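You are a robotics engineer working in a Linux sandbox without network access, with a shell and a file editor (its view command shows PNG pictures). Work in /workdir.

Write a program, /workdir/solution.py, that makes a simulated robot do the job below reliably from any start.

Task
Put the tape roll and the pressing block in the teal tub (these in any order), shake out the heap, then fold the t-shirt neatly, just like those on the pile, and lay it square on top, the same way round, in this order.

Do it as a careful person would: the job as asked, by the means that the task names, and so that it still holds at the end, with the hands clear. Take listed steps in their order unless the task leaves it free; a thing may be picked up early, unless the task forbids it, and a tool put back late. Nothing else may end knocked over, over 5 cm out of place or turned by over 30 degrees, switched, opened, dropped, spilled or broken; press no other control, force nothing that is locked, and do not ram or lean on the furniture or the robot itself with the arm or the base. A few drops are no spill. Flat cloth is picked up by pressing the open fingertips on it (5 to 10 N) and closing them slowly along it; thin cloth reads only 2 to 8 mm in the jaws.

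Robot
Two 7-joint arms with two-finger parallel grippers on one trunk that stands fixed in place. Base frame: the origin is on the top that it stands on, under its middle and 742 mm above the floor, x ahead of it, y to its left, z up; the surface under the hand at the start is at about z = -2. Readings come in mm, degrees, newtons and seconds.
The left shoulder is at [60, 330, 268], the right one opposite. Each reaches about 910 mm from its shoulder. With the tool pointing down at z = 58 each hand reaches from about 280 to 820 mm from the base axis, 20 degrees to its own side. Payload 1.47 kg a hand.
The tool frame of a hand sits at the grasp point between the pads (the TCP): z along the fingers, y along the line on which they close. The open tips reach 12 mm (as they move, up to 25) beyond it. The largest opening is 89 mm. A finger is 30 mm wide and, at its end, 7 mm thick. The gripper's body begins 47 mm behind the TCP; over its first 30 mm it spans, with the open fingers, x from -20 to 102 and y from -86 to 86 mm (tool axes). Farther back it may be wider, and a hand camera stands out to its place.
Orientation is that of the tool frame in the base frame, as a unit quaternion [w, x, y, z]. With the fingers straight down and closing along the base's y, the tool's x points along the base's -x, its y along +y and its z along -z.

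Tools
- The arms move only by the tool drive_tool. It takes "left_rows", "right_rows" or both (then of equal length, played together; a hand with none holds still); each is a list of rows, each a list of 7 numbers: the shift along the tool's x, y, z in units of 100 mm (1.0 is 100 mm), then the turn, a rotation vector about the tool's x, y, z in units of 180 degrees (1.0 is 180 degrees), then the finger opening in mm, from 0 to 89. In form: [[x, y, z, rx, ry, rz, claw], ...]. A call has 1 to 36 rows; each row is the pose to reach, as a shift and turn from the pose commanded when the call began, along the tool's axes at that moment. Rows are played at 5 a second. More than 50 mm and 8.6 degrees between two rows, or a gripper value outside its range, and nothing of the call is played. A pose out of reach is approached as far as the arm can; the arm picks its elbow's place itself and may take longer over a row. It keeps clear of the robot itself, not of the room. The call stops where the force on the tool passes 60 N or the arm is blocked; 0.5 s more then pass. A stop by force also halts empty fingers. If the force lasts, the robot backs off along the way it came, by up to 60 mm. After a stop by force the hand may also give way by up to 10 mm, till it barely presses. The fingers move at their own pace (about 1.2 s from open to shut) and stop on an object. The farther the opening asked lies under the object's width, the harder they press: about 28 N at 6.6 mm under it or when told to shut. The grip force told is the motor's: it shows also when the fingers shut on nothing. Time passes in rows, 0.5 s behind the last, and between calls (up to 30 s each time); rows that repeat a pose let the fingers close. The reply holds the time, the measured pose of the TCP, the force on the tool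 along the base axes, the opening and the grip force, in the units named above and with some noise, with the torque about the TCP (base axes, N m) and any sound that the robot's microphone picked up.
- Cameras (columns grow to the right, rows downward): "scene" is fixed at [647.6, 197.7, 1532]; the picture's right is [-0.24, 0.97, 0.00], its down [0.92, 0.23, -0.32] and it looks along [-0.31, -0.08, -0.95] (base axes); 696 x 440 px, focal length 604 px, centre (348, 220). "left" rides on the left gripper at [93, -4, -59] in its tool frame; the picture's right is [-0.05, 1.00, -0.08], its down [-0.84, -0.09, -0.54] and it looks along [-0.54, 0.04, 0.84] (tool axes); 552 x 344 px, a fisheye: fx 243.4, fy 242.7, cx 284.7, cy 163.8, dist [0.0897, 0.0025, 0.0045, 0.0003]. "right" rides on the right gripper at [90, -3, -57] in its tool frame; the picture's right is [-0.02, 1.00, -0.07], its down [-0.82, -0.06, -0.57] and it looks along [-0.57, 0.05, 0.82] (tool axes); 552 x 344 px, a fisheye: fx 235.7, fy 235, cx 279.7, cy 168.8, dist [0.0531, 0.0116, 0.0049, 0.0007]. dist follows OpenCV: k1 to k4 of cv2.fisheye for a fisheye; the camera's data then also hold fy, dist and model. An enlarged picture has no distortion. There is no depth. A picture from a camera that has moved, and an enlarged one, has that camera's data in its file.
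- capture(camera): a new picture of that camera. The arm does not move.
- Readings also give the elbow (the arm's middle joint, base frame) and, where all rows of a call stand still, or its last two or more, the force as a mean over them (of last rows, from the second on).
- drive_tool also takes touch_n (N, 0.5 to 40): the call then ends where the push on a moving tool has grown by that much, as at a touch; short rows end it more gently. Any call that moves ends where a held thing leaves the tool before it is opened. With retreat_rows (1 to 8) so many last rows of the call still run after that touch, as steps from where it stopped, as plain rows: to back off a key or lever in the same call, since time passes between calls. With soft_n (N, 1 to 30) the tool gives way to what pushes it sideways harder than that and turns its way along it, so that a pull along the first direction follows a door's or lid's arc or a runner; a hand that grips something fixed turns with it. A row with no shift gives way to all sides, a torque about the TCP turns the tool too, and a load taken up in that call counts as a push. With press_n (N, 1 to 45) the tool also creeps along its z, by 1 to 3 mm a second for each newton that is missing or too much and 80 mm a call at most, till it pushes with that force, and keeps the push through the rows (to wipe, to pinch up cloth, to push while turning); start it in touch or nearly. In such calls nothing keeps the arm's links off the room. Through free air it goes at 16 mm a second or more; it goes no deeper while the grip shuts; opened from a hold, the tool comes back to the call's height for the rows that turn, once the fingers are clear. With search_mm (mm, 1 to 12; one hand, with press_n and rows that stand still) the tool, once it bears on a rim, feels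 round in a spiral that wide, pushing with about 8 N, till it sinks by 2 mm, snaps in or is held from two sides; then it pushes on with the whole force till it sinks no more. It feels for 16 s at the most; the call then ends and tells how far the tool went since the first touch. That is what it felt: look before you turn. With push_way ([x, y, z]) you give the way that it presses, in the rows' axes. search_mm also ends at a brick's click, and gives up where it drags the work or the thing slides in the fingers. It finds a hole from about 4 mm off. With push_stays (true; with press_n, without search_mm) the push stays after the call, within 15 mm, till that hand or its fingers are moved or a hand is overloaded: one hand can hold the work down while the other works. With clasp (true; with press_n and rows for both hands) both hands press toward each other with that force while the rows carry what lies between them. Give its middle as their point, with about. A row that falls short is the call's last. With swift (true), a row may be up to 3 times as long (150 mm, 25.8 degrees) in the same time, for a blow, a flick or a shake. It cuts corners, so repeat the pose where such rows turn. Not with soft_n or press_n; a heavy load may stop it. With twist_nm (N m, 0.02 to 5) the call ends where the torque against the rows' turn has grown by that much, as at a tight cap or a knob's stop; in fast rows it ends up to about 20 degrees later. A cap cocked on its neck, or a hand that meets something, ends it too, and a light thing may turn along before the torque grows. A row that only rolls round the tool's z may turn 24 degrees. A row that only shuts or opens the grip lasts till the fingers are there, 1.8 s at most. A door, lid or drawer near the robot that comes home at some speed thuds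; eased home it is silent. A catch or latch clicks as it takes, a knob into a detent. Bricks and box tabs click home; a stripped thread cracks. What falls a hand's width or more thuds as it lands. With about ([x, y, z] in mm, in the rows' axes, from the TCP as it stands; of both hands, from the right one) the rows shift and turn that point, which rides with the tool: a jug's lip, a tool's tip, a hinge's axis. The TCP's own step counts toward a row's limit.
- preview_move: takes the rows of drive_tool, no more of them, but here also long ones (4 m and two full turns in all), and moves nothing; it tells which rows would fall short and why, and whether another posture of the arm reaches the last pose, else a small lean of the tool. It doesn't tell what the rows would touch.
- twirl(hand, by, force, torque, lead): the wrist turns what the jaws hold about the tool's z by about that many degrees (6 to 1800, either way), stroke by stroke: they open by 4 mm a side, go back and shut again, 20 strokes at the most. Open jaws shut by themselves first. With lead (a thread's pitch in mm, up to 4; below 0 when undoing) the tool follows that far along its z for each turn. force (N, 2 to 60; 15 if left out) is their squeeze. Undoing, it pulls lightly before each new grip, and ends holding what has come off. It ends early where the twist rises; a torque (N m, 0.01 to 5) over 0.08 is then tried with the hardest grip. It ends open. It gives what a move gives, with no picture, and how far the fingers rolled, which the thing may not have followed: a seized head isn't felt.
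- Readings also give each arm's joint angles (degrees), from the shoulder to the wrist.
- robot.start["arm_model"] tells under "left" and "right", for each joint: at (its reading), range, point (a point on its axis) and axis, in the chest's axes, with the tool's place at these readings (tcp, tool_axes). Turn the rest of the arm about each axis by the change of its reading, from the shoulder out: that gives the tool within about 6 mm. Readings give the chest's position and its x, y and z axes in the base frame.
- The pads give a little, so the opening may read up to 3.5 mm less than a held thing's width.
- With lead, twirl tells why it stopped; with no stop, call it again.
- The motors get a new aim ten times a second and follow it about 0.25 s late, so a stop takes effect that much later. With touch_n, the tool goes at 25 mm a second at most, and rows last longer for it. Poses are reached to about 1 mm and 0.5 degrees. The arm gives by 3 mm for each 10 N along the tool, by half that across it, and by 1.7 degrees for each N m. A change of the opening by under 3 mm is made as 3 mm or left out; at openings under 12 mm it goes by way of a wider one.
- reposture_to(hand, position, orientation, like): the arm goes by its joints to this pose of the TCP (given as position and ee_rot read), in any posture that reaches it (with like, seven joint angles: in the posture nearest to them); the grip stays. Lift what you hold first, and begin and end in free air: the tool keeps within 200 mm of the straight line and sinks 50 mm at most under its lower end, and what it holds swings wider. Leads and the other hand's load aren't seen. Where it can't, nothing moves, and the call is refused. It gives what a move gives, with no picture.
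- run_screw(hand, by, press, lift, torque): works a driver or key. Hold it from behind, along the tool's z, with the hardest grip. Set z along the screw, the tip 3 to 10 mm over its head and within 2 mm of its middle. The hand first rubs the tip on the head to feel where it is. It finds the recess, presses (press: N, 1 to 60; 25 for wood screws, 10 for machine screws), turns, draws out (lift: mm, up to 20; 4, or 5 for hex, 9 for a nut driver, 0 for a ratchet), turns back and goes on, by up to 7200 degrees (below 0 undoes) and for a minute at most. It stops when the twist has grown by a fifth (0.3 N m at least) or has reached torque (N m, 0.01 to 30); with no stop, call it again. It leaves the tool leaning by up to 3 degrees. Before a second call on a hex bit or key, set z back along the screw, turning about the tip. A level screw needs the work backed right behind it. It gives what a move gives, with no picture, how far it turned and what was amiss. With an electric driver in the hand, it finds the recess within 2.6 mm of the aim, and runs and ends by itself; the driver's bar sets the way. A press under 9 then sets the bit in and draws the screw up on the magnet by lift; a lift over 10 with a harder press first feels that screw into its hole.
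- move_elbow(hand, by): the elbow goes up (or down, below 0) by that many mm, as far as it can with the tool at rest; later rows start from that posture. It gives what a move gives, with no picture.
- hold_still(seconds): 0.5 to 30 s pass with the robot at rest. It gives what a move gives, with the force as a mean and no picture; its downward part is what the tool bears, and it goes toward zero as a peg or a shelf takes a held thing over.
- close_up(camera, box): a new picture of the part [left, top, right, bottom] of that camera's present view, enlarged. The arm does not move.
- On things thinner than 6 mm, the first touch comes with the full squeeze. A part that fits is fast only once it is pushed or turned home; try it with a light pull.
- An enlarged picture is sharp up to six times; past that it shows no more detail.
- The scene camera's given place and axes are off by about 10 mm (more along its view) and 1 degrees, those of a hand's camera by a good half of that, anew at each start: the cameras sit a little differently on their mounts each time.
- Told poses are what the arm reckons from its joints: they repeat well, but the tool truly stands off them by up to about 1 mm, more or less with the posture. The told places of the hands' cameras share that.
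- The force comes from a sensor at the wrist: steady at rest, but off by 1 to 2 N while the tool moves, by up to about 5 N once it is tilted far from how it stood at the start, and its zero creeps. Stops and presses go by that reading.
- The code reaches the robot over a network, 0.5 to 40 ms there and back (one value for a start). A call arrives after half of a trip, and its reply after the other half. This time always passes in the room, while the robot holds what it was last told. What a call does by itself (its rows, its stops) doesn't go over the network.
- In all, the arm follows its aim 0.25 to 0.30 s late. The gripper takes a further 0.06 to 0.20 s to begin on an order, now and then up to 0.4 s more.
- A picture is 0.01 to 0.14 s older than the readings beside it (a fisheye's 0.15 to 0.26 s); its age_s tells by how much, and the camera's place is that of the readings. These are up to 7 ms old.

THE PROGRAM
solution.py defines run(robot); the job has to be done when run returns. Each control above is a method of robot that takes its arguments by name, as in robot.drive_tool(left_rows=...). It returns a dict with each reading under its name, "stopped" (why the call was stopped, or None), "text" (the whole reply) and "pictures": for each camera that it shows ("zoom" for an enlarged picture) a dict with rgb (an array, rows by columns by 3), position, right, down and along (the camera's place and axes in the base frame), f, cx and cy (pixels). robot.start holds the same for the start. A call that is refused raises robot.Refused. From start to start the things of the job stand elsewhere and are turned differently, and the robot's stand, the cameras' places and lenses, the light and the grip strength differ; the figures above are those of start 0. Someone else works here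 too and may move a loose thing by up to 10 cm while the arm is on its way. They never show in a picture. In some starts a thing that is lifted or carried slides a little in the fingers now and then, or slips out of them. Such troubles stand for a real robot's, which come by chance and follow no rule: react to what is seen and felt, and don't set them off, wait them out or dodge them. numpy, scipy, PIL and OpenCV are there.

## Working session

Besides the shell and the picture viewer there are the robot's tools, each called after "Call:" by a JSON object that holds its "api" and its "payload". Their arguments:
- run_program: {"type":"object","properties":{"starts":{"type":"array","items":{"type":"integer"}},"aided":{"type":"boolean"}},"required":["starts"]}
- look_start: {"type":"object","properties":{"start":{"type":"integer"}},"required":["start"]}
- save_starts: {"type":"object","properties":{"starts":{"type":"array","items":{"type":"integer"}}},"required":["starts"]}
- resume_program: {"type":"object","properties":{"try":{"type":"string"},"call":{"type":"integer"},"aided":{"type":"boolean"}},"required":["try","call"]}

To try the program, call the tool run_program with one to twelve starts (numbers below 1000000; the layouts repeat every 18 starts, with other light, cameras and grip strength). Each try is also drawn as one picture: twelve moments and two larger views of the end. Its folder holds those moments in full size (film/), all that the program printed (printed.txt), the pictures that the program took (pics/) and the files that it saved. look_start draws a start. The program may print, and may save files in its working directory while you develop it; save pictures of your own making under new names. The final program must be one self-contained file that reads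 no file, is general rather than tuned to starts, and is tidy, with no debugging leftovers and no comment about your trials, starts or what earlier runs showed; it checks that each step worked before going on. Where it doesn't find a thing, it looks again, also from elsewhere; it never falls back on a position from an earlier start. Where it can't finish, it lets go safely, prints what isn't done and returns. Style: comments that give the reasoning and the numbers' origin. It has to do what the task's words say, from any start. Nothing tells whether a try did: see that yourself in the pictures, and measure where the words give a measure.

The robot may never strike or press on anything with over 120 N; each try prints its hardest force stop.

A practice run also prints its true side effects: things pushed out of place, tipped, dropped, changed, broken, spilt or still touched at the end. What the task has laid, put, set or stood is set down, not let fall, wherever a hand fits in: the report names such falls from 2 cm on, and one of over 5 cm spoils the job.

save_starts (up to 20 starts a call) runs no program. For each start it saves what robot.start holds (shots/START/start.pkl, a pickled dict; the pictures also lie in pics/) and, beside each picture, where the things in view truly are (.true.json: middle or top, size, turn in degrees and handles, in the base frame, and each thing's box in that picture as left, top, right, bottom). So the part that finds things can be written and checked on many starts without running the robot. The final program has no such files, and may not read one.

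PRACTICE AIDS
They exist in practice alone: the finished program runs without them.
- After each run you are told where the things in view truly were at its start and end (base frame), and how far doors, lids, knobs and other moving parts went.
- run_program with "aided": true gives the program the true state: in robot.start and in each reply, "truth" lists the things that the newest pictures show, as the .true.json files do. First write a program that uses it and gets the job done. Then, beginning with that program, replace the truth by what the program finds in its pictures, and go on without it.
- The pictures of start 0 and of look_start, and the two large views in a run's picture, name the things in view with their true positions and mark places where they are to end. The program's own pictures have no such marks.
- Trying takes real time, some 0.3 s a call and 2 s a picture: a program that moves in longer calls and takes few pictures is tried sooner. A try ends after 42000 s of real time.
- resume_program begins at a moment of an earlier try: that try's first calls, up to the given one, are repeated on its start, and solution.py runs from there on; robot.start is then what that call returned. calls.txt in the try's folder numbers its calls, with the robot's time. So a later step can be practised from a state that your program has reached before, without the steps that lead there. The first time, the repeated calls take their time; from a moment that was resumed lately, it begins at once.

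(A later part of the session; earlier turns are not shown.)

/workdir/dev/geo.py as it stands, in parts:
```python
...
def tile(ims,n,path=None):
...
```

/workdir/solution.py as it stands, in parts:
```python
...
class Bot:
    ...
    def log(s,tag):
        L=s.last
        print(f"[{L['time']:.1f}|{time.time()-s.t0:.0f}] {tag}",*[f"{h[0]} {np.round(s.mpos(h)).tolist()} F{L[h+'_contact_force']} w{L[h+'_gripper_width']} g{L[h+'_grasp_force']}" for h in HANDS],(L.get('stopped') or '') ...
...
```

View /tmp/a.png

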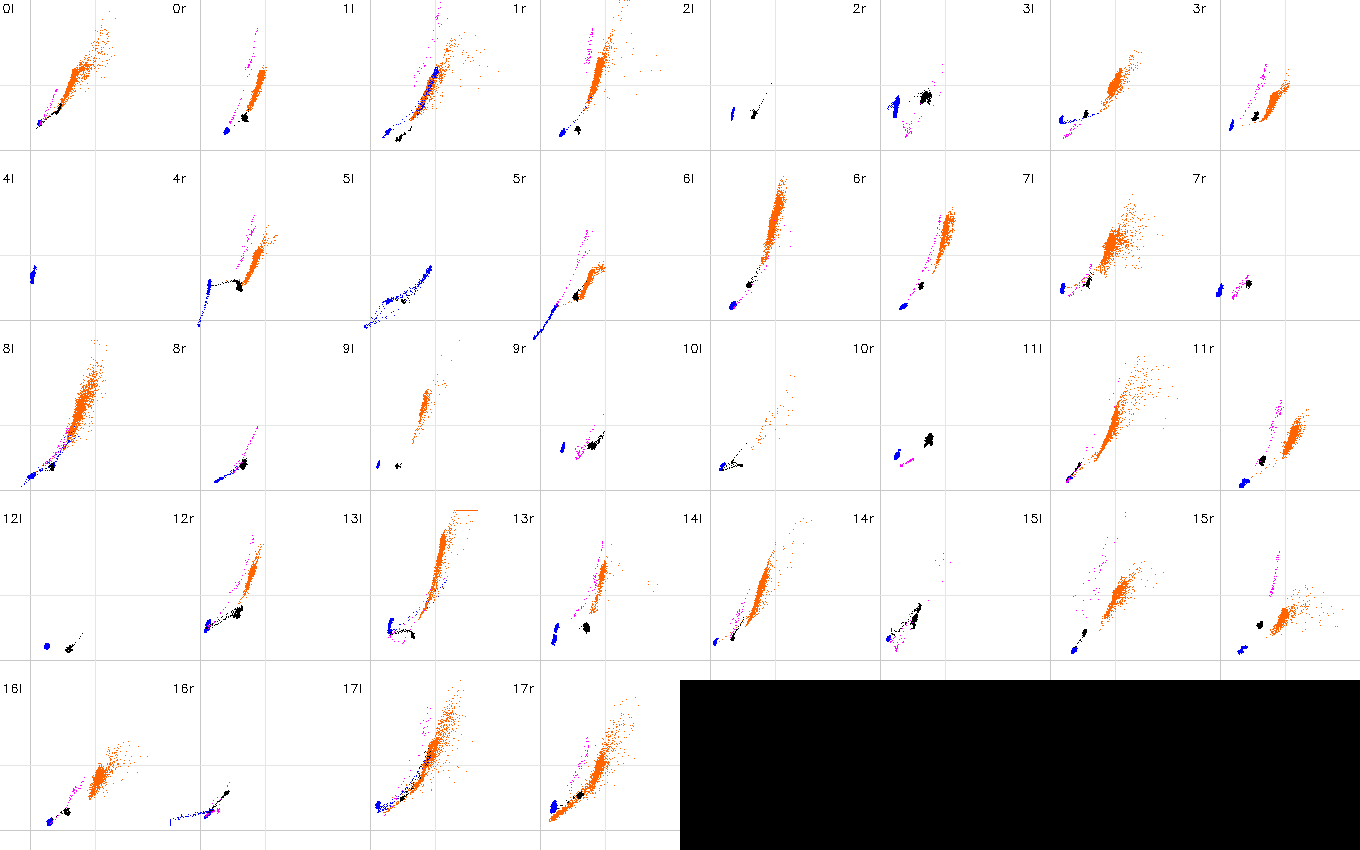

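```bash
cd /workdir/dev; cat > p0_head.py <<'E'
"""Clear the table into the tub, shake out the t-shirt, fold it and stack it."""
import cv2
import numpy as np
from scipy import ndimage
from scipy.optimize import least_squares, minimize
from scipy.spatial import cKDTree
from scipy.spatial.transform import Rotation

HANDS = ("left", "right")
SIDE = {"left": 1, "right": -1}
OTHER = {"left": "right", "right": "left"}


class Trouble(Exception):
    """A step did not work; the caller looks again or gives up."""


def unit(v):
    return np.asarray(v, float) / (np.linalg.norm(v) + 1e-9)


def heading(v):
    return float(np.degrees(np.arctan2(v[1], v[0])))


def towards(degrees):
    return np.array([np.cos(np.radians(degrees)), np.sin(np.radians(degrees))])


def wrap(degrees, period=360):
    return (degrees + period / 2) % period - period / 2


def at_height(xy, z):
    xy = np.asarray(xy, float)[..., :2]
    return np.concatenate([xy, np.full(xy.shape[:-1] + (1,), float(z))], -1)


class Frame:
    """A frame in the table's plane: its origin and the heading of its first axis."""

    def __init__(self, origin, angle):
        self.origin, self.angle = np.array(origin[:2], float), float(angle)
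        self.axes = np.array([towards(angle), towards(angle + 90)])

    def to_base(self, points):
        return self.origin + np.asarray(points, float) @ self.axes

    def to_own(self, points):
        return (np.asarray(points, float)[..., :2] - self.origin) @ self.axes.T


E
cat > p1_motion.py <<'E'
# ---------------------------------------------------------------- motion
#
# A hand's state is [x, y, z, yaw, lean_x, lean_y, opening].  At yaw 0 the jaws
# close along y and the camera is on the robot's side; the lean is the way that
# the fingers point off the vertical, in degrees.

FINGERS_DOWN = Rotation.from_matrix(np.diag([-1.0, 1.0, -1.0]))
ROW_MM, ROW_DEGREES, CALL_ROWS = 46.0, 7.6, 36    # a little under drive_tool's limits
OPEN = 89.0
ELBOW_RADIUS = 95.0     # the elbow's housing round the joint's point, and some air
SIDE_WALL_Y = 640.0     # the table's left end, and the wall on it, is never nearer


def tip_reach(opening):
    """How far the fingertips stand beyond the TCP.

    The fingers swing on parallel links; with links of 55 mm this gives the
    stated 12 mm when open and 25 mm at the most.
    """
    return float(np.sqrt(55.0 ** 2 - (35.5 - (OPEN - opening) / 2) ** 2) - 30.0)


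def tool_rotation(state):
    lean = Rotation.from_rotvec([state[5], -state[4], 0.0], degrees=True)
    return lean * Rotation.from_euler("z", state[3], degrees=True) * FINGERS_DOWN


def to(xy=None, z=None, yaw=None, lean=None, grip=None):
    """A goal for one hand; what is left out (NaN) stays as it is."""
    goal = np.full(7, np.nan)
    for part, value in ((slice(0, 2), xy), (2, z), (3, yaw), (slice(4, 6), lean), (6, grip)):
        if value is not None:
            goal[part] = value
    return goal


class Arm:
    """One arm's kinematics, to foresee where a path takes the elbow."""

    def __init__(self, model, chest):
        self.zero = np.radians(model["at"])
        self.limits = np.radians(model["range"]) + np.radians([2.0, -2.0])
        self.points = np.array(model["point"]) + chest
        self.axes = np.array([unit(a) for a in model["axis"]])
        self.tcp = np.array(model["tcp"]) + chest
        self.tool = Rotation.from_matrix(np.array(model["tool_axes"]).T).as_matrix()

    def forward(self, joints):
        """TCP, tool axes, and each joint's point and axis."""
        turns = Rotation.from_rotvec(self.axes * (joints - self.zero)[:, None]).as_matrix()
        turn, shift, points, axes = np.eye(3), np.zeros(3), [], []
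        for point, axis, own_turn in zip(self.points, self.axes, turns):
            points.append(turn @ point + shift)
            axes.append(turn @ axis)
            turn = turn @ own_turn
            shift = points[-1] - turn @ point
        return turn @ self.tcp + shift, turn @ self.tool, np.array(points), np.array(axes)

    def follow(self, joints, state, rounds=3):
        """The joints after a step to state by the least joint motion, as the robot does it."""
        goal = tool_rotation(state).as_matrix()
        for _ in range(rounds):
            tcp, tool, points, axes = self.forward(joints)
            jacobian = np.vstack([np.cross(axes, tcp - points).T / 1000, axes.T])
            error = np.r_[(state[:3] - tcp) / 1000, Rotation.from_matrix(goal @ tool.T).as_rotvec()]
            if np.abs(error).max() < 5e-4:
                break
            step = jacobian.T @ np.linalg.solve(jacobian @ jacobian.T + 1e-5 * np.eye(6), error)
            joints = np.clip(joints + step, *self.limits.T)
        return joints

    def spheres(self, joints, opening):
        """Centres and radii that cover fingers, knuckles, body, camera, wrist and forearm."""
        tcp, tool, points, _ = self.forward(joints)
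        finger, knuckle = opening / 2 + 6, opening / 4 + 34
        hand = np.array([[0, finger, 0, 18], [0, -finger, 0, 18], [0, knuckle, -60, 30],
                         [0, -knuckle, -60, 30], [0, 0, -115, 50], [0, 0, -180, 48],
                         [95, 0, -62, 26], [65, 0, -115, 24]], float)
        arm = [points[6], points[5], 0.67 * points[5] + 0.33 * points[3],
               0.33 * points[5] + 0.67 * points[3], points[3]]
        return np.vstack([tcp + hand[:, :3] @ tool.T, arm]), np.r_[hand[:, 3], 55, 80, 70, 70, 80]


class Mover:
    """Drives both hands along straight legs given in the base frame."""

    def __init__(self, robot, back_wall):
        self.robot, self.back_wall, self.reading = robot, back_wall, robot.start
        chest = np.array(robot.start["chest position"])
        self.arms = {h: Arm(robot.start["arm_model"][h], chest) for h in HANDS}
        self.state = {h: np.r_[np.zeros(6), min(self.width(h), OPEN)] for h in HANDS}
        for hand in HANDS:
            self.settle(hand, self.state[hand])

    def width(self, hand):
        return self.reading[hand + "_gripper_width"]

    def force(self, hand):
        return np.array(self.reading[hand + "_contact_force"])

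    def place(self, hand):
        return np.array(self.reading[hand + "_position"], float)

    def turn(self, hand):
        return Rotation.from_quat(np.roll(self.reading[hand + "_ee_rot"], -1))

    def joints(self, hand):
        return np.radians(self.reading[hand + "_joint angles"])

    def settle(self, hand, wanted):
        """Note the commanded state: the wanted one if it was reached, else the measured one."""
        state = wanted.copy()
        if np.linalg.norm(self.place(hand) - wanted[:3]) > 2.5:
            state[:3] = self.place(hand)
        turn = self.turn(hand)
        if np.degrees((turn * tool_rotation(wanted).inv()).magnitude()) > 1.0:
            fingers = turn.apply([0, 0, 1.0])
            state[4:6] = unit(fingers[:2]) * np.degrees(np.arccos(np.clip(-fingers[2], -1, 1)))
            state[3] -= (tool_rotation(state).inv() * turn).as_rotvec(degrees=True)[2]
        self.state[hand] = state

    def lay_out(self, legs, stride=1):
        """Cut legs into rows.

        A leg maps hands to goals, and may give "step" (mm a row), "rows" (their
        least number) and "ease" (the opening changes along the leg, not at once).
        """
        now, rows = dict(self.state), []
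        for leg in legs:
            end = {h: np.where(np.isnan(leg[h]), now[h], leg[h]) if h in leg else now[h]
                   for h in HANDS}
            change = {h: end[h] - now[h] for h in HANDS}
            count = max(max(np.linalg.norm(c[:3]) / leg.get("step", ROW_MM * stride),
                            np.linalg.norm(c[3:6]) / (ROW_DEGREES * stride))
                        for c in change.values())
            count = max(int(np.ceil(count)), leg.get("rows", 1))
            for k in range(1, count + 1):
                row = {h: now[h] + change[h] * k / count for h in HANDS}
                if not leg.get("ease"):
                    for h in HANDS:
                        row[h][6] = end[h][6]
                rows.append(row)
            now = end
        return rows

    def objection(self, *legs):
        """Why these legs can't be driven safely, or None."""
        joints = {h: self.joints(h) for h in HANDS}
        before = self.clearances(joints, self.state)
        for row in self.lay_out(legs):
            for hand, arm in self.arms.items():
                joints[hand] = arm.follow(joints[hand], row[hand])
                tcp, tool, _, _ = arm.forward(joints[hand])
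                askew = np.abs(tool - tool_rotation(row[hand]).as_matrix()).max()
                if np.linalg.norm(tcp - row[hand][:3]) > 4 or askew > 0.02:
                    return f"the {hand} arm can't reach {row[hand][:4].round()}"
            for what, air in self.clearances(joints, row).items():
                if air < min(0.0, before[what] - 3):       # leaving a tight place is fine
                    return f"{what} too close at {[row[h][:4].round() for h in HANDS]}"
        return None

    def clearances(self, joints, row):
        (left, left_radii), (right, right_radii) = (
            self.arms[h].spheres(joints[h], row[h][6]) for h in HANDS)
        gaps = np.linalg.norm(left[:, None] - right, axis=2) - left_radii[:, None] - right_radii
        both, radii = np.vstack([left, right]), np.r_[left_radii, right_radii]
        # The post between the shoulders stands on a foot of 60 mm radius with a clamp on it.
        post = np.hypot(both[:, 0], both[:, 1]) - radii - np.where(both[:, 2] - radii < 130, 65, 25)
        return {"arms": gaps.min(), "post": post.min(),
                "back wall": self.back_wall.to_own(both)[:, 0].min() - ELBOW_RADIUS,
                "side wall": SIDE_WALL_Y - self.back_wall.to_own(left)[:, 1].max() - ELBOW_RADIUS}

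    def go(self, *legs, **options):
        """Drive the legs.  Returns whether a touch that was asked for ended them."""
        objection = self.objection(*legs)
        if objection:
            raise Trouble(objection)
        hands = [h for h in HANDS if any(h in leg for leg in legs)]
        rows = self.lay_out(legs, 3 if options.get("swift") else 1)
        for first in range(0, len(rows), CALL_ROWS):
            part = rows[first:first + CALL_ROWS]
            try:
                self.reading = self.robot.drive_tool(
                    **{h + "_rows": [self.tool_row(h, row[h]) for row in part] for h in hands},
                    **options)
            except self.robot.Refused as refusal:
                raise Trouble(f"move refused: {refusal}")
            for hand in hands:
                self.settle(hand, part[-1][hand])
            stopped = self.reading["stopped"]
            if stopped and "touch_n" in options and "as was asked" in stopped:
                return True
            if stopped:
                raise Trouble(stopped)
            short = max(np.linalg.norm(self.place(h) - part[-1][h][:3]) for h in hands)
            if short > 20 and "press_n" not in options:
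                raise Trouble(f"a move fell short by {short:.0f} mm")
        return False

    def tool_row(self, hand, state):
        back = tool_rotation(self.state[hand]).inv()
        shift = back.apply(state[:3] - self.state[hand][:3]) / 100
        turn = (back * tool_rotation(state)).as_rotvec() / np.pi
        return [float(v) for v in (*shift, *turn, np.clip(state[6], 0, OPEN))]

    def take_posture(self, hand, state):
        """Go to state with the elbow a little outward and the wrist free to roll inward.

        An upright elbow swings back into the wall when the hand comes near;
        one much farther out would meet the wall at the side.
        """
        arm, joints = self.arms[hand], np.radians([62, -27, -39, 119, -17, 83, -152])
        start = np.r_[arm.forward(joints)[0], np.zeros(4)]
        for share in np.linspace(0, 1, 12):
            joints = arm.follow(joints, start + (state - start) * share)
        if np.abs(joints - self.joints(hand)).max() < np.radians(12):
            return
        try:
            self.reading = self.robot.reposture_to(
                hand=hand, position=state[:3].tolist(), like=np.degrees(joints).tolist(),
                orientation=np.roll(tool_rotation(state).as_quat(), 1).tolist())
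        except self.robot.Refused as refusal:
            raise Trouble(f"change of posture refused: {refusal}")
        self.settle(hand, np.r_[state[:6], self.state[hand][6]])


E
cat > p2_view.py <<'E'
# ---------------------------------------------------------------- pictures

class View:
    """A picture with its camera; axes holds the picture's right, down and along."""

    def __init__(self, picture):
        self.rgb = np.ascontiguousarray(picture["rgb"], np.uint8)
        self.position = np.array(picture["position"], float)
        self.axes = np.array([picture[k] for k in ("right", "down", "along")], float)
        self.focal = np.array([picture["f"], picture.get("fy", picture["f"])], float)
        self.centre = np.array([picture["cx"], picture["cy"]], float) - 0.5
        self.dist = picture["dist"] if picture.get("model") == "fisheye" else None
        # In logarithms, shade shifts all three colours alike and drops out of their differences.
        self.log = np.log(cv2.GaussianBlur(self.rgb.astype(np.float32), (0, 0), 0.8) + 3)

    def mounted(self, error):
        """Position and axes if the camera sits off by error (mm and radians, its own axes)."""
        return self.position + error[:3] @ self.axes, cv2.Rodrigues(error[3:])[0] @ self.axes

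    def correct(self, error):
        self.position, self.axes = self.mounted(error)
        return self

    def project(self, points):
        own = (np.asarray(points, float) - self.position) @ self.axes.T
        if self.dist is None:
            return self.centre + self.focal * own[..., :2] / np.maximum(own[..., 2:], 1e-3)
        off_axis = np.linalg.norm(own[..., :2], axis=-1, keepdims=True) + 1e-9
        angle = np.arctan2(off_axis, own[..., 2:])
        bent = angle * np.polyval([*self.dist[::-1], 1.0], angle ** 2)
        return self.centre + self.focal * bent * own[..., :2] / off_axis

    def sample(self, image, points):
        """An image of this view's size, read at a 2-D array of points; NaN outside."""
        pixels = self.project(points).astype(np.float32)
        return cv2.remap(image.astype(np.float32), pixels, None, cv2.INTER_LINEAR,
                         borderValue=(np.nan,) * 4)


def find_front_edge(views):
    """The table's frame: its origin lies on the front edge, straight ahead of the robot.

    Table and floor are both wood, but only a line in the table's own plane
    shows at the same place to all cameras.
    """
    xs, ys = np.arange(400, 800, 3.0), np.arange(-550, 450, 8.0)
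    best = (0.0, None)
    for angle in np.arange(-14, 14.1, 0.5):
        x = xs[:, None] - np.tan(np.radians(angle)) * ys
        points = np.stack([x, x * 0 + ys, x * 0], -1)
        score = 1.0
        for view in views:
            colour = view.sample(view.log, points)
            colour[~(colour.max(-1) > np.log(45))] = np.nan       # black fingers and corners
            jump = np.clip(colour[3:] - colour[:-3], -0.15, 0.15)
            seen = np.isfinite(jump[..., 0]).sum(1)
            line = np.linalg.norm(np.nansum(jump, 1), axis=-1) / (seen + 10)
            # The cameras' errors shift the line by a centimetre or two between them.
            score = score * (line + ndimage.maximum_filter1d(line, 9) + 0.02)
        if score.max() > best[0]:
            best = (score.max(), Frame([xs[score.argmax()] + 4.5, 0], angle))
    return best[1]


E
cat > devlog.py <<'E'
# ---- development only: records calls and notes
import time as _time, pickle as _pickle, sys as _sys
class Rec:
    def __init__(s, robot):
        s._r=robot; s.start=robot.start; s.Refused=robot.Refused; s.t0=_time.time(); s.calls=[]; s.truth=robot.start.get('truth'); s.f=open('log.txt','w'); s.n=0; s.now=robot.start['time']; s.pics=[]
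        s.things={t['name']:t for t in reversed(s.truth or [])}
        global REC; REC=s
    def __getattr__(s, name):
        def call(**kw):
            f=_sys._getframe(1); st=[]
            while f and len(st)<3:
                if f.f_code.co_name not in ('go','<dictcomp>','<listcomp>','<genexpr>'): st.append(f.f_code.co_name)
                f=f.f_back
            r=getattr(s._r,name)(**kw); s.n+=1
            if r.get('truth'): s.truth=r['truth']; s.things.update({t['name']:t for t in reversed(s.truth)})
            for c,p in r.get('pictures',{}).items():
                s.pics.append(dict(n=s.n,cam=kw.get('camera'),where=st,things=dict(s.things),pic={**p,'rgb':cv2.imencode('.png',np.ascontiguousarray(p['rgb']))[1]}))
            s.calls.append((name,st,kw,{k:v for k,v in r.items() if k!='pictures'}))
            if 'left_position' in r:
                s.now=r['time']; i=lambda v:','.join(str(int(round(x))) for x in v)
                ex=[l for l in r['text'].split('\n') if not l.startswith(('time','left','right','chest','stopped'))]
                t=s.things.get('orange t-shirt')
                s.f.write(f"  #{s.n} {r['time']:.1f}|{_time.time()-s.t0:.0f} {'<'.join(st[:2])} "+' '.join(f"{h[0]}[{i(r[h+'_position'])}]F{i(r[h+'_contact_force'])} w{r[h+'_gripper_width']}" for h in HANDS)+f" {(r.get('stopped') or '')[:110]} {ex or ''}"+(f" T {' '.join(i(c) for c in t.get('own_corners',[]))} n{i(t.get('neck',[]))} o{t.get('lies_open')} h{t['top_z']:.0f}" if t else '')+"\n"); s.f.flush()
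            return r
        return call
    def done(s):
        _pickle.dump(dict(calls=s.calls,pics=s.pics,start=s.start),open('log.pkl','wb')); s.f.close()
REC=None
def note(*a):
    t=' '.join(str(np.round(x,1).tolist()) if isinstance(x,(np.ndarray,float,np.floating)) else str(x) for x in a)
    if REC: REC.f.write(f"* #{REC.n} {t}\n"); REC.f.flush()
    else: print(t)
def snap(name,im):
    if REC: cv2.imwrite(f"dbg_{REC.n:03d}_{name}.png",np.ascontiguousarray(im[...,::-1]) if im.ndim==3 else im)
_run=run
def run(robot):
    r=Rec(robot)
    try: _run(r)
    except Exception:
        import traceback; note('CRASH',traceback.format_exc()); print(traceback.format_exc()[-300:])
    finally: r.done()
E
cat > e5.py <<'E'
def run(robot):
    table=find_front_edge([View(p) for p in robot.start['pictures'].values()]); note('edge',table.origin,table.angle)
    m=Mover(robot,Frame(table.to_base([-780,0]),table.angle))
    X=table.origin[0]
    over={h:np.array([X-180,SIDE[h]*150,430,0,-20,0,OPEN]) for h in HANDS}
    m.go({'right':over['right']})
    for h in ('right','left'): m.take_posture(h,over[h])
    def look():
        m.go({**{h:to() for h in HANDS}})
        for h in HANDS: robot.close_up(camera=h,box=[130,0,430,240]); robot.capture(camera=h)
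    m.go(over); look()
    m.go({h:to([X-220,SIDE[h]*270,330],yaw=SIDE[h]*90,lean=[0,0]) if 0 else to([X-190,SIDE[h]*230],330,SIDE[h]*90,[0,-SIDE[h]*12]) for h in HANDS}); look()
    m.go({h:to([X-160,SIDE[h]*170],300,SIDE[h]*180,[10,0]) for h in HANDS}); look()
    m.go({h:to([X-190,SIDE[h]*200],300,SIDE[h]*265,[0,0]) for h in HANDS}); look()
    m.go(over)
    T=robot.things
    for nm in ('teal tub','pressing block','tape roll'):
        t=T[nm]; c=np.array(t.get('centre',t.get('top')))
        m.go({'right':to(c[:2]+[-50,0],170,-180,[20,0]),'left':to([X-150,300])}); m.go({'right':to()})
        robot.close_up(camera='right',box=[130,0,430,240]); robot.capture(camera='right')
    m.go({'right':to([X-330,-210],60,-90,[0,0])})
    for w in (89,55,30,0):
        m.go({'right':to(z=45,grip=w),'rows':3})
        m.go({'right':to(z=-5),'step':4},touch_n=4); m.go({'right':to(),'rows':5},press_n=6)
        note('touch',w,m.place('right')[2]-T['tape roll']['foot_top_z'][0],tip_reach(w),m.force('right'))
    m.go({'right':to(z=100)})
E
cat p0_head.py p1_motion.py p2_view.py e5.py devlog.py > ../solution.py
```

```text
(no output)
```

Call:
{"api": "run_program", "payload": {"starts": [0,1,2,3,4,5,6,7,8,10,14,17], "aided": true}}

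```text
start 0: the program ran to its end; ended at 26 s after 28 calls; force stops 0; side effects: none; picture: runs/008_start0/film.png
truly, at the start (base frame, mm): tape roll middle [441.0, -259.0, 7.0], turned -97.0 degrees; teal tub top [356.0, -401.0, 2.0], turned 103.0 degrees; pressing block middle [417.0, -55.0, 16.0], turned -136.0 degrees; orange t-shirt middle [263.0, -34.0, 33.0], its own corners (two of the hem, then the upper outer ends) [[272.0, 9.0, -1.0], [290.0, -42.0, 0.0], [268.0, -150.0, -1.0], [207.0, 7.0, -1.0]], the middle of its top edge [261.0, -64.0, 55.0], 18% lying open; folded orange t-shirt middle [376.0, 289.0, 36.0]; folded orange t-shirt middle [371.0, 282.0, 16.0]; shirt board middle [372.0, 283.0, 2.0], turned 97.0 degrees
truly, at the end (base frame, mm): tape roll middle [441.0, -259.0, 7.0], turned -97.0 degrees; teal tub top [356.0, -401.0, 2.0], turned 103.0 degrees; pressing block middle [417.0, -55.0, 16.0], turned -136.0 degrees; orange t-shirt middle [263.0, -34.0, 33.0], its own corners (two of the hem, then the upper outer ends) [[272.0, 9.0, -1.0], [290.0, -42.0, 0.0], [268.0, -150.0, -1.0], [207.0, 7.0, -1.0]], the middle of its top edge [261.0, -64.0, 55.0], 18% lying open; folded orange t-shirt middle [376.0, 289.0, 36.0]; folded orange t-shirt middle [371.0, 282.0, 16.0]; shirt board middle [372.0, 283.0, 2.0], turned 97.0 degrees
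':to([X-150,300])}); m.go({'right':to()})
    ~~~~^^^^^^^^^^^^^^^^^^^^^^^^^^^^^^^^^^^^^^^^^^^^^^^^^^^^^^^^^^^^^^^^^^^^
  File "solution.py", line 229, in go
    raise Trouble(objection)
<run_path>.Trouble: back wall too close at [array([374., 282., 430.,   0.]), array([ 311., -371.,  201., -158.])]

start 1: the program ran to its end; ended at 31 s after 28 calls; force stops 0; side effects: none; picture: runs/008_start1/film.png
truly, at the start (base frame, mm): tape roll middle [466.0, -181.0, 7.0], turned -82.0 degrees; teal tub top [482.0, -367.0, 1.0], turned 88.0 degrees; pressing block middle [517.0, -49.0, 15.0], turned 85.0 degrees; orange t-shirt middle [355.0, -36.0, 26.0], its own corners (two of the hem, then the upper outer ends) [[363.0, -132.0, -1.0], [315.0, -80.0, -1.0], [331.0, 36.0, -1.0], [398.0, -107.0, -1.0]], the middle of its top edge [357.0, 26.0, 7.0], 21% lying open; folded orange t-shirt middle [395.0, 291.0, 35.0]; folded orange t-shirt middle [400.0, 284.0, 15.0]; shirt board middle [400.0, 284.0, 1.0], turned 168.0 degrees
truly, at the end (base frame, mm): tape roll middle [466.0, -181.0, 7.0], turned -82.0 degrees; teal tub top [482.0, -367.0, 1.0], turned 88.0 degrees; pressing block middle [517.0, -49.0, 15.0], turned 85.0 degrees; orange t-shirt middle [355.0, -36.0, 26.0], its own corners (two of the hem, then the upper outer ends) [[363.0, -132.0, -1.0], [315.0, -80.0, -1.0], [331.0, 36.0, -1.0], [398.0, -107.0, -1.0]], the middle of its top edge [357.0, 26.0, 7.0], 21% lying open; folded orange t-shirt middle [395.0, 291.0, 35.0]; folded orange t-shirt middle [400.0, 284.0, 15.0]; shirt board middle [400.0, 284.0, 1.0], turned 168.0 degrees
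'right':to(c[:2]+[-50,0],170,-180,[20,0]),'left':to([X-150,300])}); m.go({'right':to()})
    ~~~~^^^^^^^^^^^^^^^^^^^^^^^^^^^^^^^^^^^^^^^^^^^^^^^^^^^^^^^^^^^^^^^^^^^^
  File "solution.py", line 229, in go
    raise Trouble(objection)
<run_path>.Trouble: the left arm can't reach [435. 288. 430.   0.]

start 2: the program ran to its end; ended at 46 s after 40 calls; force stops 0; side effects: none; picture: runs/008_start2/film.png
truly, at the start (base frame, mm): tape roll middle [380.0, -198.0, 6.0], turned -97.0 degrees; teal tub top [392.0, -315.0, 0.0], turned 90.0 degrees; pressing block middle [413.0, 49.0, 14.0], turned 56.0 degrees; orange t-shirt middle [220.0, -13.0, 25.0], its own corners (two of the hem, then the upper outer ends) [[254.0, -2.0, -3.0], [238.0, 9.0, -3.0], [157.0, -71.0, -4.0], [291.0, -8.0, -4.0]], the middle of its top edge [204.0, -79.0, 0.0], 21% lying open; folded orange t-shirt middle [314.0, 351.0, 33.0]; folded orange t-shirt middle [310.0, 344.0, 13.0]; shirt board middle [310.0, 344.0, -1.0], turned 97.0 degrees
truly, at the end (base frame, mm): tape roll middle [380.0, -198.0, 6.0], turned -97.0 degrees; teal tub top [392.0, -315.0, 0.0], turned 90.0 degrees; pressing block middle [413.0, 49.0, 14.0], turned 56.0 degrees; orange t-shirt middle [220.0, -13.0, 25.0], its own corners (two of the hem, then the upper outer ends) [[254.0, -2.0, -3.0], [238.0, 9.0, -3.0], [157.0, -71.0, -4.0], [291.0, -8.0, -4.0]], the middle of its top edge [204.0, -79.0, 0.0], 21% lying open; teal tub middle [392.0, -315.0, 16.0], turned 90.0 degrees; folded orange t-shirt middle [314.0, 351.0, 33.0]; tea towel middle [122.0, -515.0, 19.0], its own corners [[-3.0, -533.0, 1.0], [127.0, -568.0, 0.0], [216.0, -481.0, 2.0], [36.0, -442.0, 2.0]], 27%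 lying open; folded orange t-shirt middle [310.0, 344.0, 13.0]; shirt board middle [310.0, 344.0, -1.0], turned 97.0 degrees; towel basket middle [108.0, -541.0, 23.0], turned 3.0 degrees
n(r)
         ~~~~^^^
  File "solution.py", line 363, in run
    m.go({'right':to([X-330,-210],60,-90,[0,0])})
    ~~~~^^^^^^^^^^^^^^^^^^^^^^^^^^^^^^^^^^^^^^^^^
  File "solution.py", line 229, in go
    raise Trouble(objection)
<run_path>.Trouble: the right arm can't reach [ 244. -204.  111. -132.]

start 3: the program ran to its end; ended at 26 s after 28 calls; force stops 0; side effects: none; picture: runs/008_start3/film.png
truly, at the start (base frame, mm): tape roll middle [518.0, -248.0, 1.0], turned -103.0 degrees; teal tub top [430.0, -391.0, -4.0], turned 94.0 degrees; pressing block middle [512.0, -47.0, 11.0], turned -175.0 degrees; orange t-shirt middle [332.0, -97.0, 26.0], its own corners (two of the hem, then the upper outer ends) [[322.0, -140.0, -7.0], [305.0, -89.0, -7.0], [329.0, 19.0, -7.0], [387.0, -140.0, -7.0]], the middle of its top edge [334.0, -67.0, 48.0], 18% lying open; folded orange t-shirt middle [397.0, 234.0, 30.0]; folded orange t-shirt middle [391.0, 228.0, 10.0]; shirt board middle [392.0, 228.0, -4.0], turned 90.0 degrees; shirt basket middle [216.0, 518.0, 17.0], turned -3.0 degrees; teal tub middle [430.0, -391.0, 12.0], turned 94.0 degrees
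truly, at the end (base frame, mm): tape roll middle [518.0, -248.0, 1.0], turned -103.0 degrees; teal tub top [430.0, -391.0, -4.0], turned 94.0 degrees; pressing block middle [512.0, -47.0, 11.0], turned -175.0 degrees; orange t-shirt middle [332.0, -97.0, 26.0], its own corners (two of the hem, then the upper outer ends) [[322.0, -140.0, -7.0], [305.0, -89.0, -7.0], [329.0, 19.0, -7.0], [387.0, -140.0, -7.0]], the middle of its top edge [334.0, -67.0, 48.0], 18% lying open; folded orange t-shirt middle [397.0, 234.0, 30.0]; folded orange t-shirt middle [391.0, 228.0, 10.0]; shirt board middle [392.0, 228.0, -4.0], turned 90.0 degrees
'right':to(c[:2]+[-50,0],170,-180,[20,0]),'left':to([X-150,300])}); m.go({'right':to()})
    ~~~~^^^^^^^^^^^^^^^^^^^^^^^^^^^^^^^^^^^^^^^^^^^^^^^^^^^^^^^^^^^^^^^^^^^^
  File "solution.py", line 229, in go
    raise Trouble(objection)
<run_path>.Trouble: the left arm can't reach [446. 282. 430.   0.]

start 4: the program ran to its end; ended at 32 s after 28 calls; force stops 0; side effects: none; picture: runs/008_start4/film.png
truly, at the start (base frame, mm): tape roll middle [475.0, -214.0, 6.0], turned -74.0 degrees; teal tub top [393.0, -401.0, 0.0], turned 98.0 degrees; pressing block middle [485.0, -22.0, 14.0], turned 128.0 degrees; orange t-shirt middle [301.0, -42.0, 31.0], its own corners (two of the hem, then the upper outer ends) [[292.0, -85.0, -3.0], [275.0, -34.0, -2.0], [298.0, 74.0, -3.0], [357.0, -84.0, -3.0]], the middle of its top edge [303.0, -12.0, 53.0], 18% lying open; folded orange t-shirt middle [342.0, 267.0, 33.0]; folded orange t-shirt middle [340.0, 259.0, 13.0]; shirt board middle [340.0, 259.0, 0.0], turned 115.0 degrees; shirt basket middle [210.0, 569.0, 25.0], turned -6.0 degrees
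truly, at the end (base frame, mm): tape roll middle [475.0, -214.0, 6.0], turned -74.0 degrees; teal tub top [393.0, -401.0, 0.0], turned 98.0 degrees; pressing block middle [485.0, -22.0, 14.0], turned 128.0 degrees; orange t-shirt middle [301.0, -42.0, 31.0], its own corners (two of the hem, then the upper outer ends) [[292.0, -85.0, -3.0], [275.0, -34.0, -2.0], [298.0, 74.0, -3.0], [357.0, -84.0, -3.0]], the middle of its top edge [303.0, -12.0, 53.0], 18% lying open; folded orange t-shirt middle [342.0, 267.0, 33.0]; folded orange t-shirt middle [340.0, 259.0, 13.0]; shirt board middle [340.0, 259.0, 0.0], turned 115.0 degrees
'right':to(c[:2]+[-50,0],170,-180,[20,0]),'left':to([X-150,300])}); m.go({'right':to()})
    ~~~~^^^^^^^^^^^^^^^^^^^^^^^^^^^^^^^^^^^^^^^^^^^^^^^^^^^^^^^^^^^^^^^^^^^^
  File "solution.py", line 229, in go
    raise Trouble(objection)
<run_path>.Trouble: the left arm can't reach [420. 288. 430.   0.]

start 5: the program ran to its end; ended at 33 s after 28 calls; force stops 0; side effects: none; picture: runs/008_start5/film.png
truly, at the start (base frame, mm): tape roll middle [500.0, -218.0, 3.0], turned -94.0 degrees; teal tub top [429.0, -378.0, -2.0], turned 97.0 degrees; pressing block middle [487.0, -75.0, 12.0], turned -138.0 degrees; orange t-shirt middle [310.0, -61.0, 28.0], its own corners (two of the hem, then the upper outer ends) [[300.0, -104.0, -5.0], [284.0, -53.0, -4.0], [309.0, 55.0, -5.0], [365.0, -105.0, -5.0]], the middle of its top edge [313.0, -32.0, 50.0], 18% lying open; folded orange t-shirt middle [394.0, 231.0, 31.0]; folded orange t-shirt middle [387.0, 234.0, 11.0]; shirt board middle [387.0, 234.0, -2.0], turned 16.0 degrees; shirt basket middle [177.0, 547.0, 22.0], turned -6.0 degrees
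truly, at the end (base frame, mm): tape roll middle [500.0, -218.0, 3.0], turned -94.0 degrees; teal tub top [429.0, -378.0, -2.0], turned 97.0 degrees; pressing block middle [487.0, -75.0, 12.0], turned -138.0 degrees; orange t-shirt middle [310.0, -61.0, 28.0], its own corners (two of the hem, then the upper outer ends) [[300.0, -104.0, -5.0], [284.0, -53.0, -4.0], [309.0, 55.0, -5.0], [365.0, -105.0, -5.0]], the middle of its top edge [313.0, -32.0, 50.0], 18% lying open; folded orange t-shirt middle [394.0, 231.0, 31.0]; folded orange t-shirt middle [387.0, 234.0, 11.0]; shirt board middle [387.0, 234.0, -2.0], turned 16.0 degrees
'right':to(c[:2]+[-50,0],170,-180,[20,0]),'left':to([X-150,300])}); m.go({'right':to()})
    ~~~~^^^^^^^^^^^^^^^^^^^^^^^^^^^^^^^^^^^^^^^^^^^^^^^^^^^^^^^^^^^^^^^^^^^^
  File "solution.py", line 229, in go
    raise Trouble(objection)
<run_path>.Trouble: the left arm can't reach [415. 294. 430.   0.]

start 6: the program ran to its end; ended at 26 s after 28 calls; force stops 0; side effects: none; picture: runs/008_start6/film.png
truly, at the start (base frame, mm): tape roll middle [455.0, -245.0, 10.0], turned -120.0 degrees; teal tub top [411.0, -389.0, 4.0], turned 86.0 degrees; pressing block middle [502.0, -133.0, 19.0], turned 0.0 degrees; orange t-shirt middle [389.0, -25.0, 27.0], its own corners (two of the hem, then the upper outer ends) [[481.0, -15.0, 9.0], [398.0, -18.0, 1.0], [291.0, 27.0, 1.0], [467.0, -46.0, 1.0]], the middle of its top edge [311.0, -44.0, 4.0], 22% lying open; folded orange t-shirt middle [454.0, 275.0, 37.0]; folded orange t-shirt middle [450.0, 267.0, 17.0]; shirt board middle [450.0, 268.0, 4.0], turned 103.0 degrees; teal tub middle [411.0, -389.0, 20.0], turned 86.0 degrees
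truly, at the end (base frame, mm): tape roll middle [455.0, -245.0, 10.0], turned -120.0 degrees; teal tub top [411.0, -389.0, 4.0], turned 86.0 degrees; pressing block middle [502.0, -133.0, 19.0], turned 0.0 degrees; orange t-shirt middle [389.0, -25.0, 27.0], its own corners (two of the hem, then the upper outer ends) [[481.0, -15.0, 9.0], [398.0, -18.0, 1.0], [291.0, 27.0, 1.0], [467.0, -46.0, 1.0]], the middle of its top edge [311.0, -44.0, 4.0], 22% lying open; folded orange t-shirt middle [454.0, 275.0, 37.0]; folded orange t-shirt middle [450.0, 267.0, 17.0]; shirt board middle [450.0, 268.0, 4.0], turned 103.0 degrees
'right':to(c[:2]+[-50,0],170,-180,[20,0]),'left':to([X-150,300])}); m.go({'right':to()})
    ~~~~^^^^^^^^^^^^^^^^^^^^^^^^^^^^^^^^^^^^^^^^^^^^^^^^^^^^^^^^^^^^^^^^^^^^
  File "solution.py", line 229, in go
    raise Trouble(objection)
<run_path>.Trouble: the left arm can't reach [460. 264. 430.   0.]

start 7: the program ran to its end; ended at 39 s after 40 calls; force stops 0; side effects: none; picture: runs/008_start7/film.png
truly, at the start (base frame, mm): tape roll middle [442.0, -202.0, 8.0], turned -79.0 degrees; teal tub top [404.0, -379.0, 1.0], turned 83.0 degrees; pressing block middle [466.0, -18.0, 14.0], turned 155.0 degrees; orange t-shirt middle [279.0, -13.0, 32.0], its own corners (two of the hem, then the upper outer ends) [[287.0, 31.0, -1.0], [306.0, -20.0, -1.0], [286.0, -128.0, -2.0], [222.0, 28.0, -2.0]], the middle of its top edge [278.0, -42.0, 54.0], 18% lying open; folded orange t-shirt middle [305.0, 280.0, 35.0]; folded orange t-shirt middle [300.0, 273.0, 15.0]; shirt board middle [301.0, 274.0, 1.0], turned 97.0 degrees
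truly, at the end (base frame, mm): tape roll middle [442.0, -202.0, 8.0], turned -79.0 degrees; teal tub top [404.0, -379.0, 1.0], turned 83.0 degrees; pressing block middle [466.0, -18.0, 14.0], turned 155.0 degrees; orange t-shirt middle [279.0, -13.0, 32.0], its own corners (two of the hem, then the upper outer ends) [[287.0, 31.0, -1.0], [306.0, -20.0, -1.0], [286.0, -128.0, -2.0], [222.0, 28.0, -2.0]], the middle of its top edge [278.0, -42.0, 54.0], 18% lying open; teal tub middle [404.0, -379.0, 19.0], turned 83.0 degrees; folded orange t-shirt middle [305.0, 280.0, 35.0]; folded orange t-shirt middle [300.0, 273.0, 15.0]; tea towel middle [142.0, -523.0, 21.0], its own corners [[13.0, -506.0, 3.0], [132.0, -563.0, 2.0], [242.0, -495.0, 2.0], [45.0, -458.0, 2.0]], 24% lying open; shirt board middle [301.0, 274.0, 1.0], turned 97.0 degrees
n(r)
         ~~~~^^^
  File "solution.py", line 363, in run
    m.go({'right':to([X-330,-210],60,-90,[0,0])})
    ~~~~^^^^^^^^^^^^^^^^^^^^^^^^^^^^^^^^^^^^^^^^^
  File "solution.py", line 229, in go
    raise Trouble(objection)
<run_path>.Trouble: the right arm can't reach [ 229. -209.   68.  -97.]

start 8: the program ran to its end; ended at 27 s after 28 calls; force stops 0; side effects: none; picture: runs/008_start8/film.png
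truly, at the start (base frame, mm): tape roll middle [564.0, -183.0, 10.0], turned -78.0 degrees; teal tub top [494.0, -338.0, 4.0], turned 106.0 degrees; pressing block middle [534.0, -83.0, 19.0], turned -113.0 degrees; orange t-shirt middle [351.0, -20.0, 31.0], its own corners (two of the hem, then the upper outer ends) [[419.0, -11.0, 1.0], [354.0, -28.0, 1.0], [264.0, 25.0, 1.0], [405.0, -98.0, 1.0]], the middle of its top edge [251.0, -21.0, 5.0], 20% lying open; folded orange t-shirt middle [400.0, 282.0, 37.0]; folded orange t-shirt middle [397.0, 274.0, 18.0]; shirt board middle [397.0, 275.0, 4.0], turned 111.0 degrees; teal tub middle [494.0, -338.0, 21.0], turned 106.0 degrees
truly, at the end (base frame, mm): tape roll middle [564.0, -183.0, 10.0], turned -78.0 degrees; teal tub top [494.0, -338.0, 4.0], turned 106.0 degrees; pressing block middle [534.0, -83.0, 19.0], turned -113.0 degrees; orange t-shirt middle [351.0, -20.0, 31.0], its own corners (two of the hem, then the upper outer ends) [[419.0, -11.0, 1.0], [354.0, -28.0, 1.0], [264.0, 25.0, 1.0], [405.0, -98.0, 1.0]], the middle of its top edge [251.0, -21.0, 5.0], 20% lying open; folded orange t-shirt middle [400.0, 282.0, 37.0]; folded orange t-shirt middle [397.0, 274.0, 18.0]; shirt board middle [397.0, 275.0, 4.0], turned 111.0 degrees
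'right':to(c[:2]+[-50,0],170,-180,[20,0]),'left':to([X-150,300])}); m.go({'right':to()})
    ~~~~^^^^^^^^^^^^^^^^^^^^^^^^^^^^^^^^^^^^^^^^^^^^^^^^^^^^^^^^^^^^^^^^^^^^
  File "solution.py", line 229, in go
    raise Trouble(objection)
<run_path>.Trouble: the left arm can't reach [451. 276. 430.   0.]

start 10: the program ran to its end; ended at 32 s after 28 calls; force stops 0; side effects: none; picture: runs/008_start10/film.png
truly, at the start (base frame, mm): tape roll middle [383.0, -216.0, 5.0], turned -123.0 degrees; teal tub top [328.0, -351.0, -2.0], turned 90.0 degrees; pressing block middle [390.0, -104.0, 12.0], turned 174.0 degrees; orange t-shirt middle [221.0, -76.0, 26.0], its own corners (two of the hem, then the upper outer ends) [[300.0, -79.0, -4.0], [227.0, -81.0, -4.0], [182.0, 27.0, -4.0], [268.0, -158.0, -4.0]], the middle of its top edge [140.0, -45.0, 0.0], 20% lying open; folded orange t-shirt middle [307.0, 203.0, 32.0]; folded orange t-shirt middle [299.0, 199.0, 12.0]; shirt board middle [300.0, 199.0, -2.0], turned 73.0 degrees
truly, at the end (base frame, mm): tape roll middle [383.0, -216.0, 5.0], turned -123.0 degrees; teal tub top [328.0, -351.0, -2.0], turned 90.0 degrees; pressing block middle [390.0, -104.0, 12.0], turned 174.0 degrees; orange t-shirt middle [221.0, -76.0, 26.0], its own corners (two of the hem, then the upper outer ends) [[300.0, -79.0, -4.0], [227.0, -81.0, -4.0], [182.0, 27.0, -4.0], [268.0, -158.0, -4.0]], the middle of its top edge [140.0, -45.0, 0.0], 20% lying open; folded orange t-shirt middle [307.0, 203.0, 32.0]; folded orange t-shirt middle [299.0, 199.0, 12.0]; shirt board middle [300.0, 199.0, -2.0], turned 73.0 degrees
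t':to(c[:2]+[-50,0],170,-180,[20,0]),'left':to([X-150,300])}); m.go({'right':to()})
    ~~~~^^^^^^^^^^^^^^^^^^^^^^^^^^^^^^^^^^^^^^^^^^^^^^^^^^^^^^^^^^^^^^^^^^^^
  File "solution.py", line 229, in go
    raise Trouble(objection)
<run_path>.Trouble: the right arm can't reach [ 280. -343.  180. -173.]

start 14: the program ran to its end; ended at 31 s after 28 calls; force stops 0; side effects: none; picture: runs/008_start14/film.png
truly, at the start (base frame, mm): tape roll middle [422.0, -203.0, 5.0], turned -93.0 degrees; teal tub top [343.0, -346.0, 0.0], turned 91.0 degrees; pressing block middle [417.0, -55.0, 13.0], turned -103.0 degrees; orange t-shirt middle [251.0, -26.0, 26.0], its own corners (two of the hem, then the upper outer ends) [[175.0, -54.0, -3.0], [257.0, -62.0, -3.0], [223.0, -103.0, 49.0], [188.0, 38.0, -3.0]], the middle of its top edge [355.0, -58.0, -1.0], 20% lying open; folded orange t-shirt middle [312.0, 277.0, 34.0]; folded orange t-shirt middle [309.0, 269.0, 14.0]; shirt board middle [309.0, 270.0, 0.0], turned 105.0 degrees
truly, at the end (base frame, mm): tape roll middle [422.0, -203.0, 5.0], turned -93.0 degrees; teal tub top [343.0, -346.0, 0.0], turned 91.0 degrees; pressing block middle [417.0, -55.0, 13.0], turned -103.0 degrees; orange t-shirt middle [251.0, -26.0, 26.0], its own corners (two of the hem, then the upper outer ends) [[175.0, -54.0, -3.0], [257.0, -62.0, -3.0], [223.0, -103.0, 49.0], [188.0, 38.0, -3.0]], the middle of its top edge [355.0, -58.0, -1.0], 20% lying open; folded orange t-shirt middle [312.0, 277.0, 34.0]; folded orange t-shirt middle [309.0, 269.0, 14.0]; shirt board middle [309.0, 270.0, 0.0], turned 105.0 degrees
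':to([X-150,300])}); m.go({'right':to()})
    ~~~~^^^^^^^^^^^^^^^^^^^^^^^^^^^^^^^^^^^^^^^^^^^^^^^^^^^^^^^^^^^^^^^^^^^^
  File "solution.py", line 229, in go
    raise Trouble(objection)
<run_path>.Trouble: back wall too close at [array([359., 282., 430.,   0.]), array([ 298., -322.,  201., -158.])]

start 17: the program ran to its end; ended at 27 s after 28 calls; force stops 0; side effects: none; picture: runs/008_start17/film.png
truly, at the start (base frame, mm): tape roll middle [511.0, -260.0, 5.0], turned -114.0 degrees; teal tub top [458.0, -410.0, -2.0], turned 85.0 degrees; pressing block middle [504.0, -67.0, 13.0], turned 41.0 degrees; orange t-shirt middle [348.0, -100.0, 22.0], its own corners (two of the hem, then the upper outer ends) [[262.0, -56.0, -4.0], [353.0, -73.0, -5.0], [373.0, -111.0, -5.0], [333.0, -19.0, -5.0]], the middle of its top edge [421.0, -38.0, 1.0], 21% lying open; folded orange t-shirt middle [420.0, 292.0, 32.0]; folded orange t-shirt middle [414.0, 286.0, 12.0]; shirt board middle [415.0, 286.0, -2.0], turned 90.0 degrees
truly, at the end (base frame, mm): tape roll middle [511.0, -260.0, 5.0], turned -114.0 degrees; teal tub top [458.0, -410.0, -2.0], turned 85.0 degrees; pressing block middle [504.0, -67.0, 13.0], turned 41.0 degrees; orange t-shirt middle [348.0, -100.0, 22.0], its own corners (two of the hem, then the upper outer ends) [[262.0, -56.0, -4.0], [353.0, -73.0, -5.0], [373.0, -111.0, -5.0], [333.0, -19.0, -5.0]], the middle of its top edge [421.0, -38.0, 1.0], 21% lying open; folded orange t-shirt middle [420.0, 292.0, 32.0]; folded orange t-shirt middle [414.0, 286.0, 12.0]
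'right':to(c[:2]+[-50,0],170,-180,[20,0]),'left':to([X-150,300])}); m.go({'right':to()})
    ~~~~^^^^^^^^^^^^^^^^^^^^^^^^^^^^^^^^^^^^^^^^^^^^^^^^^^^^^^^^^^^^^^^^^^^^
  File "solution.py", line 229, in go
    raise Trouble(objection)
<run_path>.Trouble: the left arm can't reach [454. 276. 430.   0.]
```

```bash
cd /workdir; grep -h '^\*' runs/008_start{0,2,14}/log.txt; cut -c1-150 runs/008_start14/log.txt | head -12
```

```text
* #0 edge [527.5, 0.0] -2.0
* #28 CRASH Traceback (most recent call last):
* #0 edge [500.5, 0.0] 3.0
* #40 CRASH Traceback (most recent call last):
* #0 edge [512.5, 0.0] -2.5
* #28 CRASH Traceback (most recent call last):
* #0 edge [512.5, 0.0] -2.5
  #1 2.2|2 run<run l[356,353,364]F0,0,0 w88.9 r[333,-150,430]F0,0,0 w88.9   T 175,-54,-3 257,-62,-3 223,-103,49 188,38,-3 n355,-58,-1 o0.2 h88
  #2 4.1|3 take_posture<run l[356,353,364]F0,0,0 w88.9 r[333,-150,430]F0,0,0 w88.9   T 175,-54,-3 257,-62,-3 223,-103,49 188,38,-3 n355,-58,-1 o0.2 h8
  #3 10.1|7 take_posture<run l[332,150,430]F0,0,0 w88.9 r[333,-150,430]F0,0,0 w88.9   T 175,-54,-3 257,-62,-3 223,-103,49 188,38,-3 n355,-58,-1 o0.2 h
  #4 10.8|7 run<run l[332,150,430]F0,0,0 w88.9 r[333,-150,430]F0,0,0 w88.9   T 175,-54,-3 257,-62,-3 223,-103,49 188,38,-3 n355,-58,-1 o0.2 h88
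  #5 11.6|8 look<run l[332,150,430]F0,0,0 w88.9 r[333,-150,430]F0,0,0 w88.9   T 175,-54,-3 257,-62,-3 223,-103,49 188,38,-3 n355,-58,-1 o0.2 h88
  #10 14.9|12 run<run l[322,230,330]F0,0,0 w88.9 r[323,-230,330]F0,0,0 w88.9   T 175,-54,-3 257,-62,-3 223,-103,49 188,38,-3 n355,-58,-1 o0.2 h88
  #11 15.7|12 look<run l[323,230,330]F0,0,0 w88.9 r[323,-230,330]F0,0,0 w88.9   T 175,-54,-3 257,-62,-3 223,-103,49 188,38,-3 n355,-58,-1 o0.2 h88
  #16 19.0|17 run<run l[353,170,300]F0,0,0 w88.9 r[353,-170,300]F0,0,0 w88.9   T 175,-54,-3 257,-62,-3 223,-103,49 188,38,-3 n355,-58,-1 o0.2 h88
  #17 19.8|17 look<run l[352,170,300]F0,0,0 w88.9 r[353,-170,300]F0,0,0 w88.9   T 175,-54,-3 257,-62,-3 223,-103,49 188,38,-3 n355,-58,-1 o0.2 h88
  #22 22.9|21 run<run l[323,200,300]F0,0,0 w88.9 r[322,-200,300]F0,0,0 w88.9   T 175,-54,-3 257,-62,-3 223,-103,49 188,38,-3 n355,-58,-1 o0.2 h88
  #23 23.6|22 look<run l[323,200,300]F0,0,0 w88.9 r[323,-200,300]F0,0,0 w88.9   T 175,-54,-3 257,-62,-3 223,-103,49 188,38,-3 n355,-58,-1 o0.2 h88
```

```bash
cd /workdir/dev; cat > off.py <<'E'
import pickle,glob,os,time,sys
from geo import tile
for _f in sorted(glob.glob('/workdir/dev/p[0-9]_*.py')): exec(compile(open(_f).read(),_f,'exec'))
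def note(*a): pass
def snap(*a): pass
def load(run):
    D=pickle.load(open(glob.glob(f'/workdir/runs/{run}/log.pkl')[0],'rb'))
    for p in D['pics']: p['pic']['rgb']=cv2.imdecode(p['pic']['rgb'],1)
    return D
def top(v,z=0,x0=50,x1=650,y0=-500,y1=500,res=2.):
    X,Y=np.meshgrid(np.arange(x1,x0,-res),np.arange(y1,y0,-res),indexing='ij')
    return np.nan_to_num(v.sample(v.rgb,np.stack([X,Y,X*0+z],-1))).astype(np.uint8)
f=lambda v,d=0:str(np.round(v,d).tolist() if d else np.round(v).astype(int).tolist()).replace(' ','')
E
python3 - <<'E'
from off import *
D=load('008_start7')
P=[p for p in D['pics'] if p['cam']=='right']
tile([cv2.resize(P[i]['pic']['rgb'],(400,400)) for i in (0,2,4,6,8,10,12)]+[cv2.resize(D['pics'][0]['pic']['rgb'],(400,400))],4,'/tmp/a.png')
print({k:v for k,v in P[0]['pic'].items() if k!='rgb'},{k:v for k,v in P[1]['pic'].items() if k in('f','cx','cy')})
E
```

```text
{'position': array([ 301.2, -151.8,  519.7]), 'right': array([ 0.0256,  0.9997, -0.0021]), 'down': array([ 0.9625, -0.0242,  0.2702]), 'along': array([ 0.2701, -0.0089, -0.9628]), 'f': 345.0, 'cx': 252.5, 'cy': 371.0, 'age_s': 0.186} {'f': 253.0, 'cx': 270.4, 'cy': 165.5}
```

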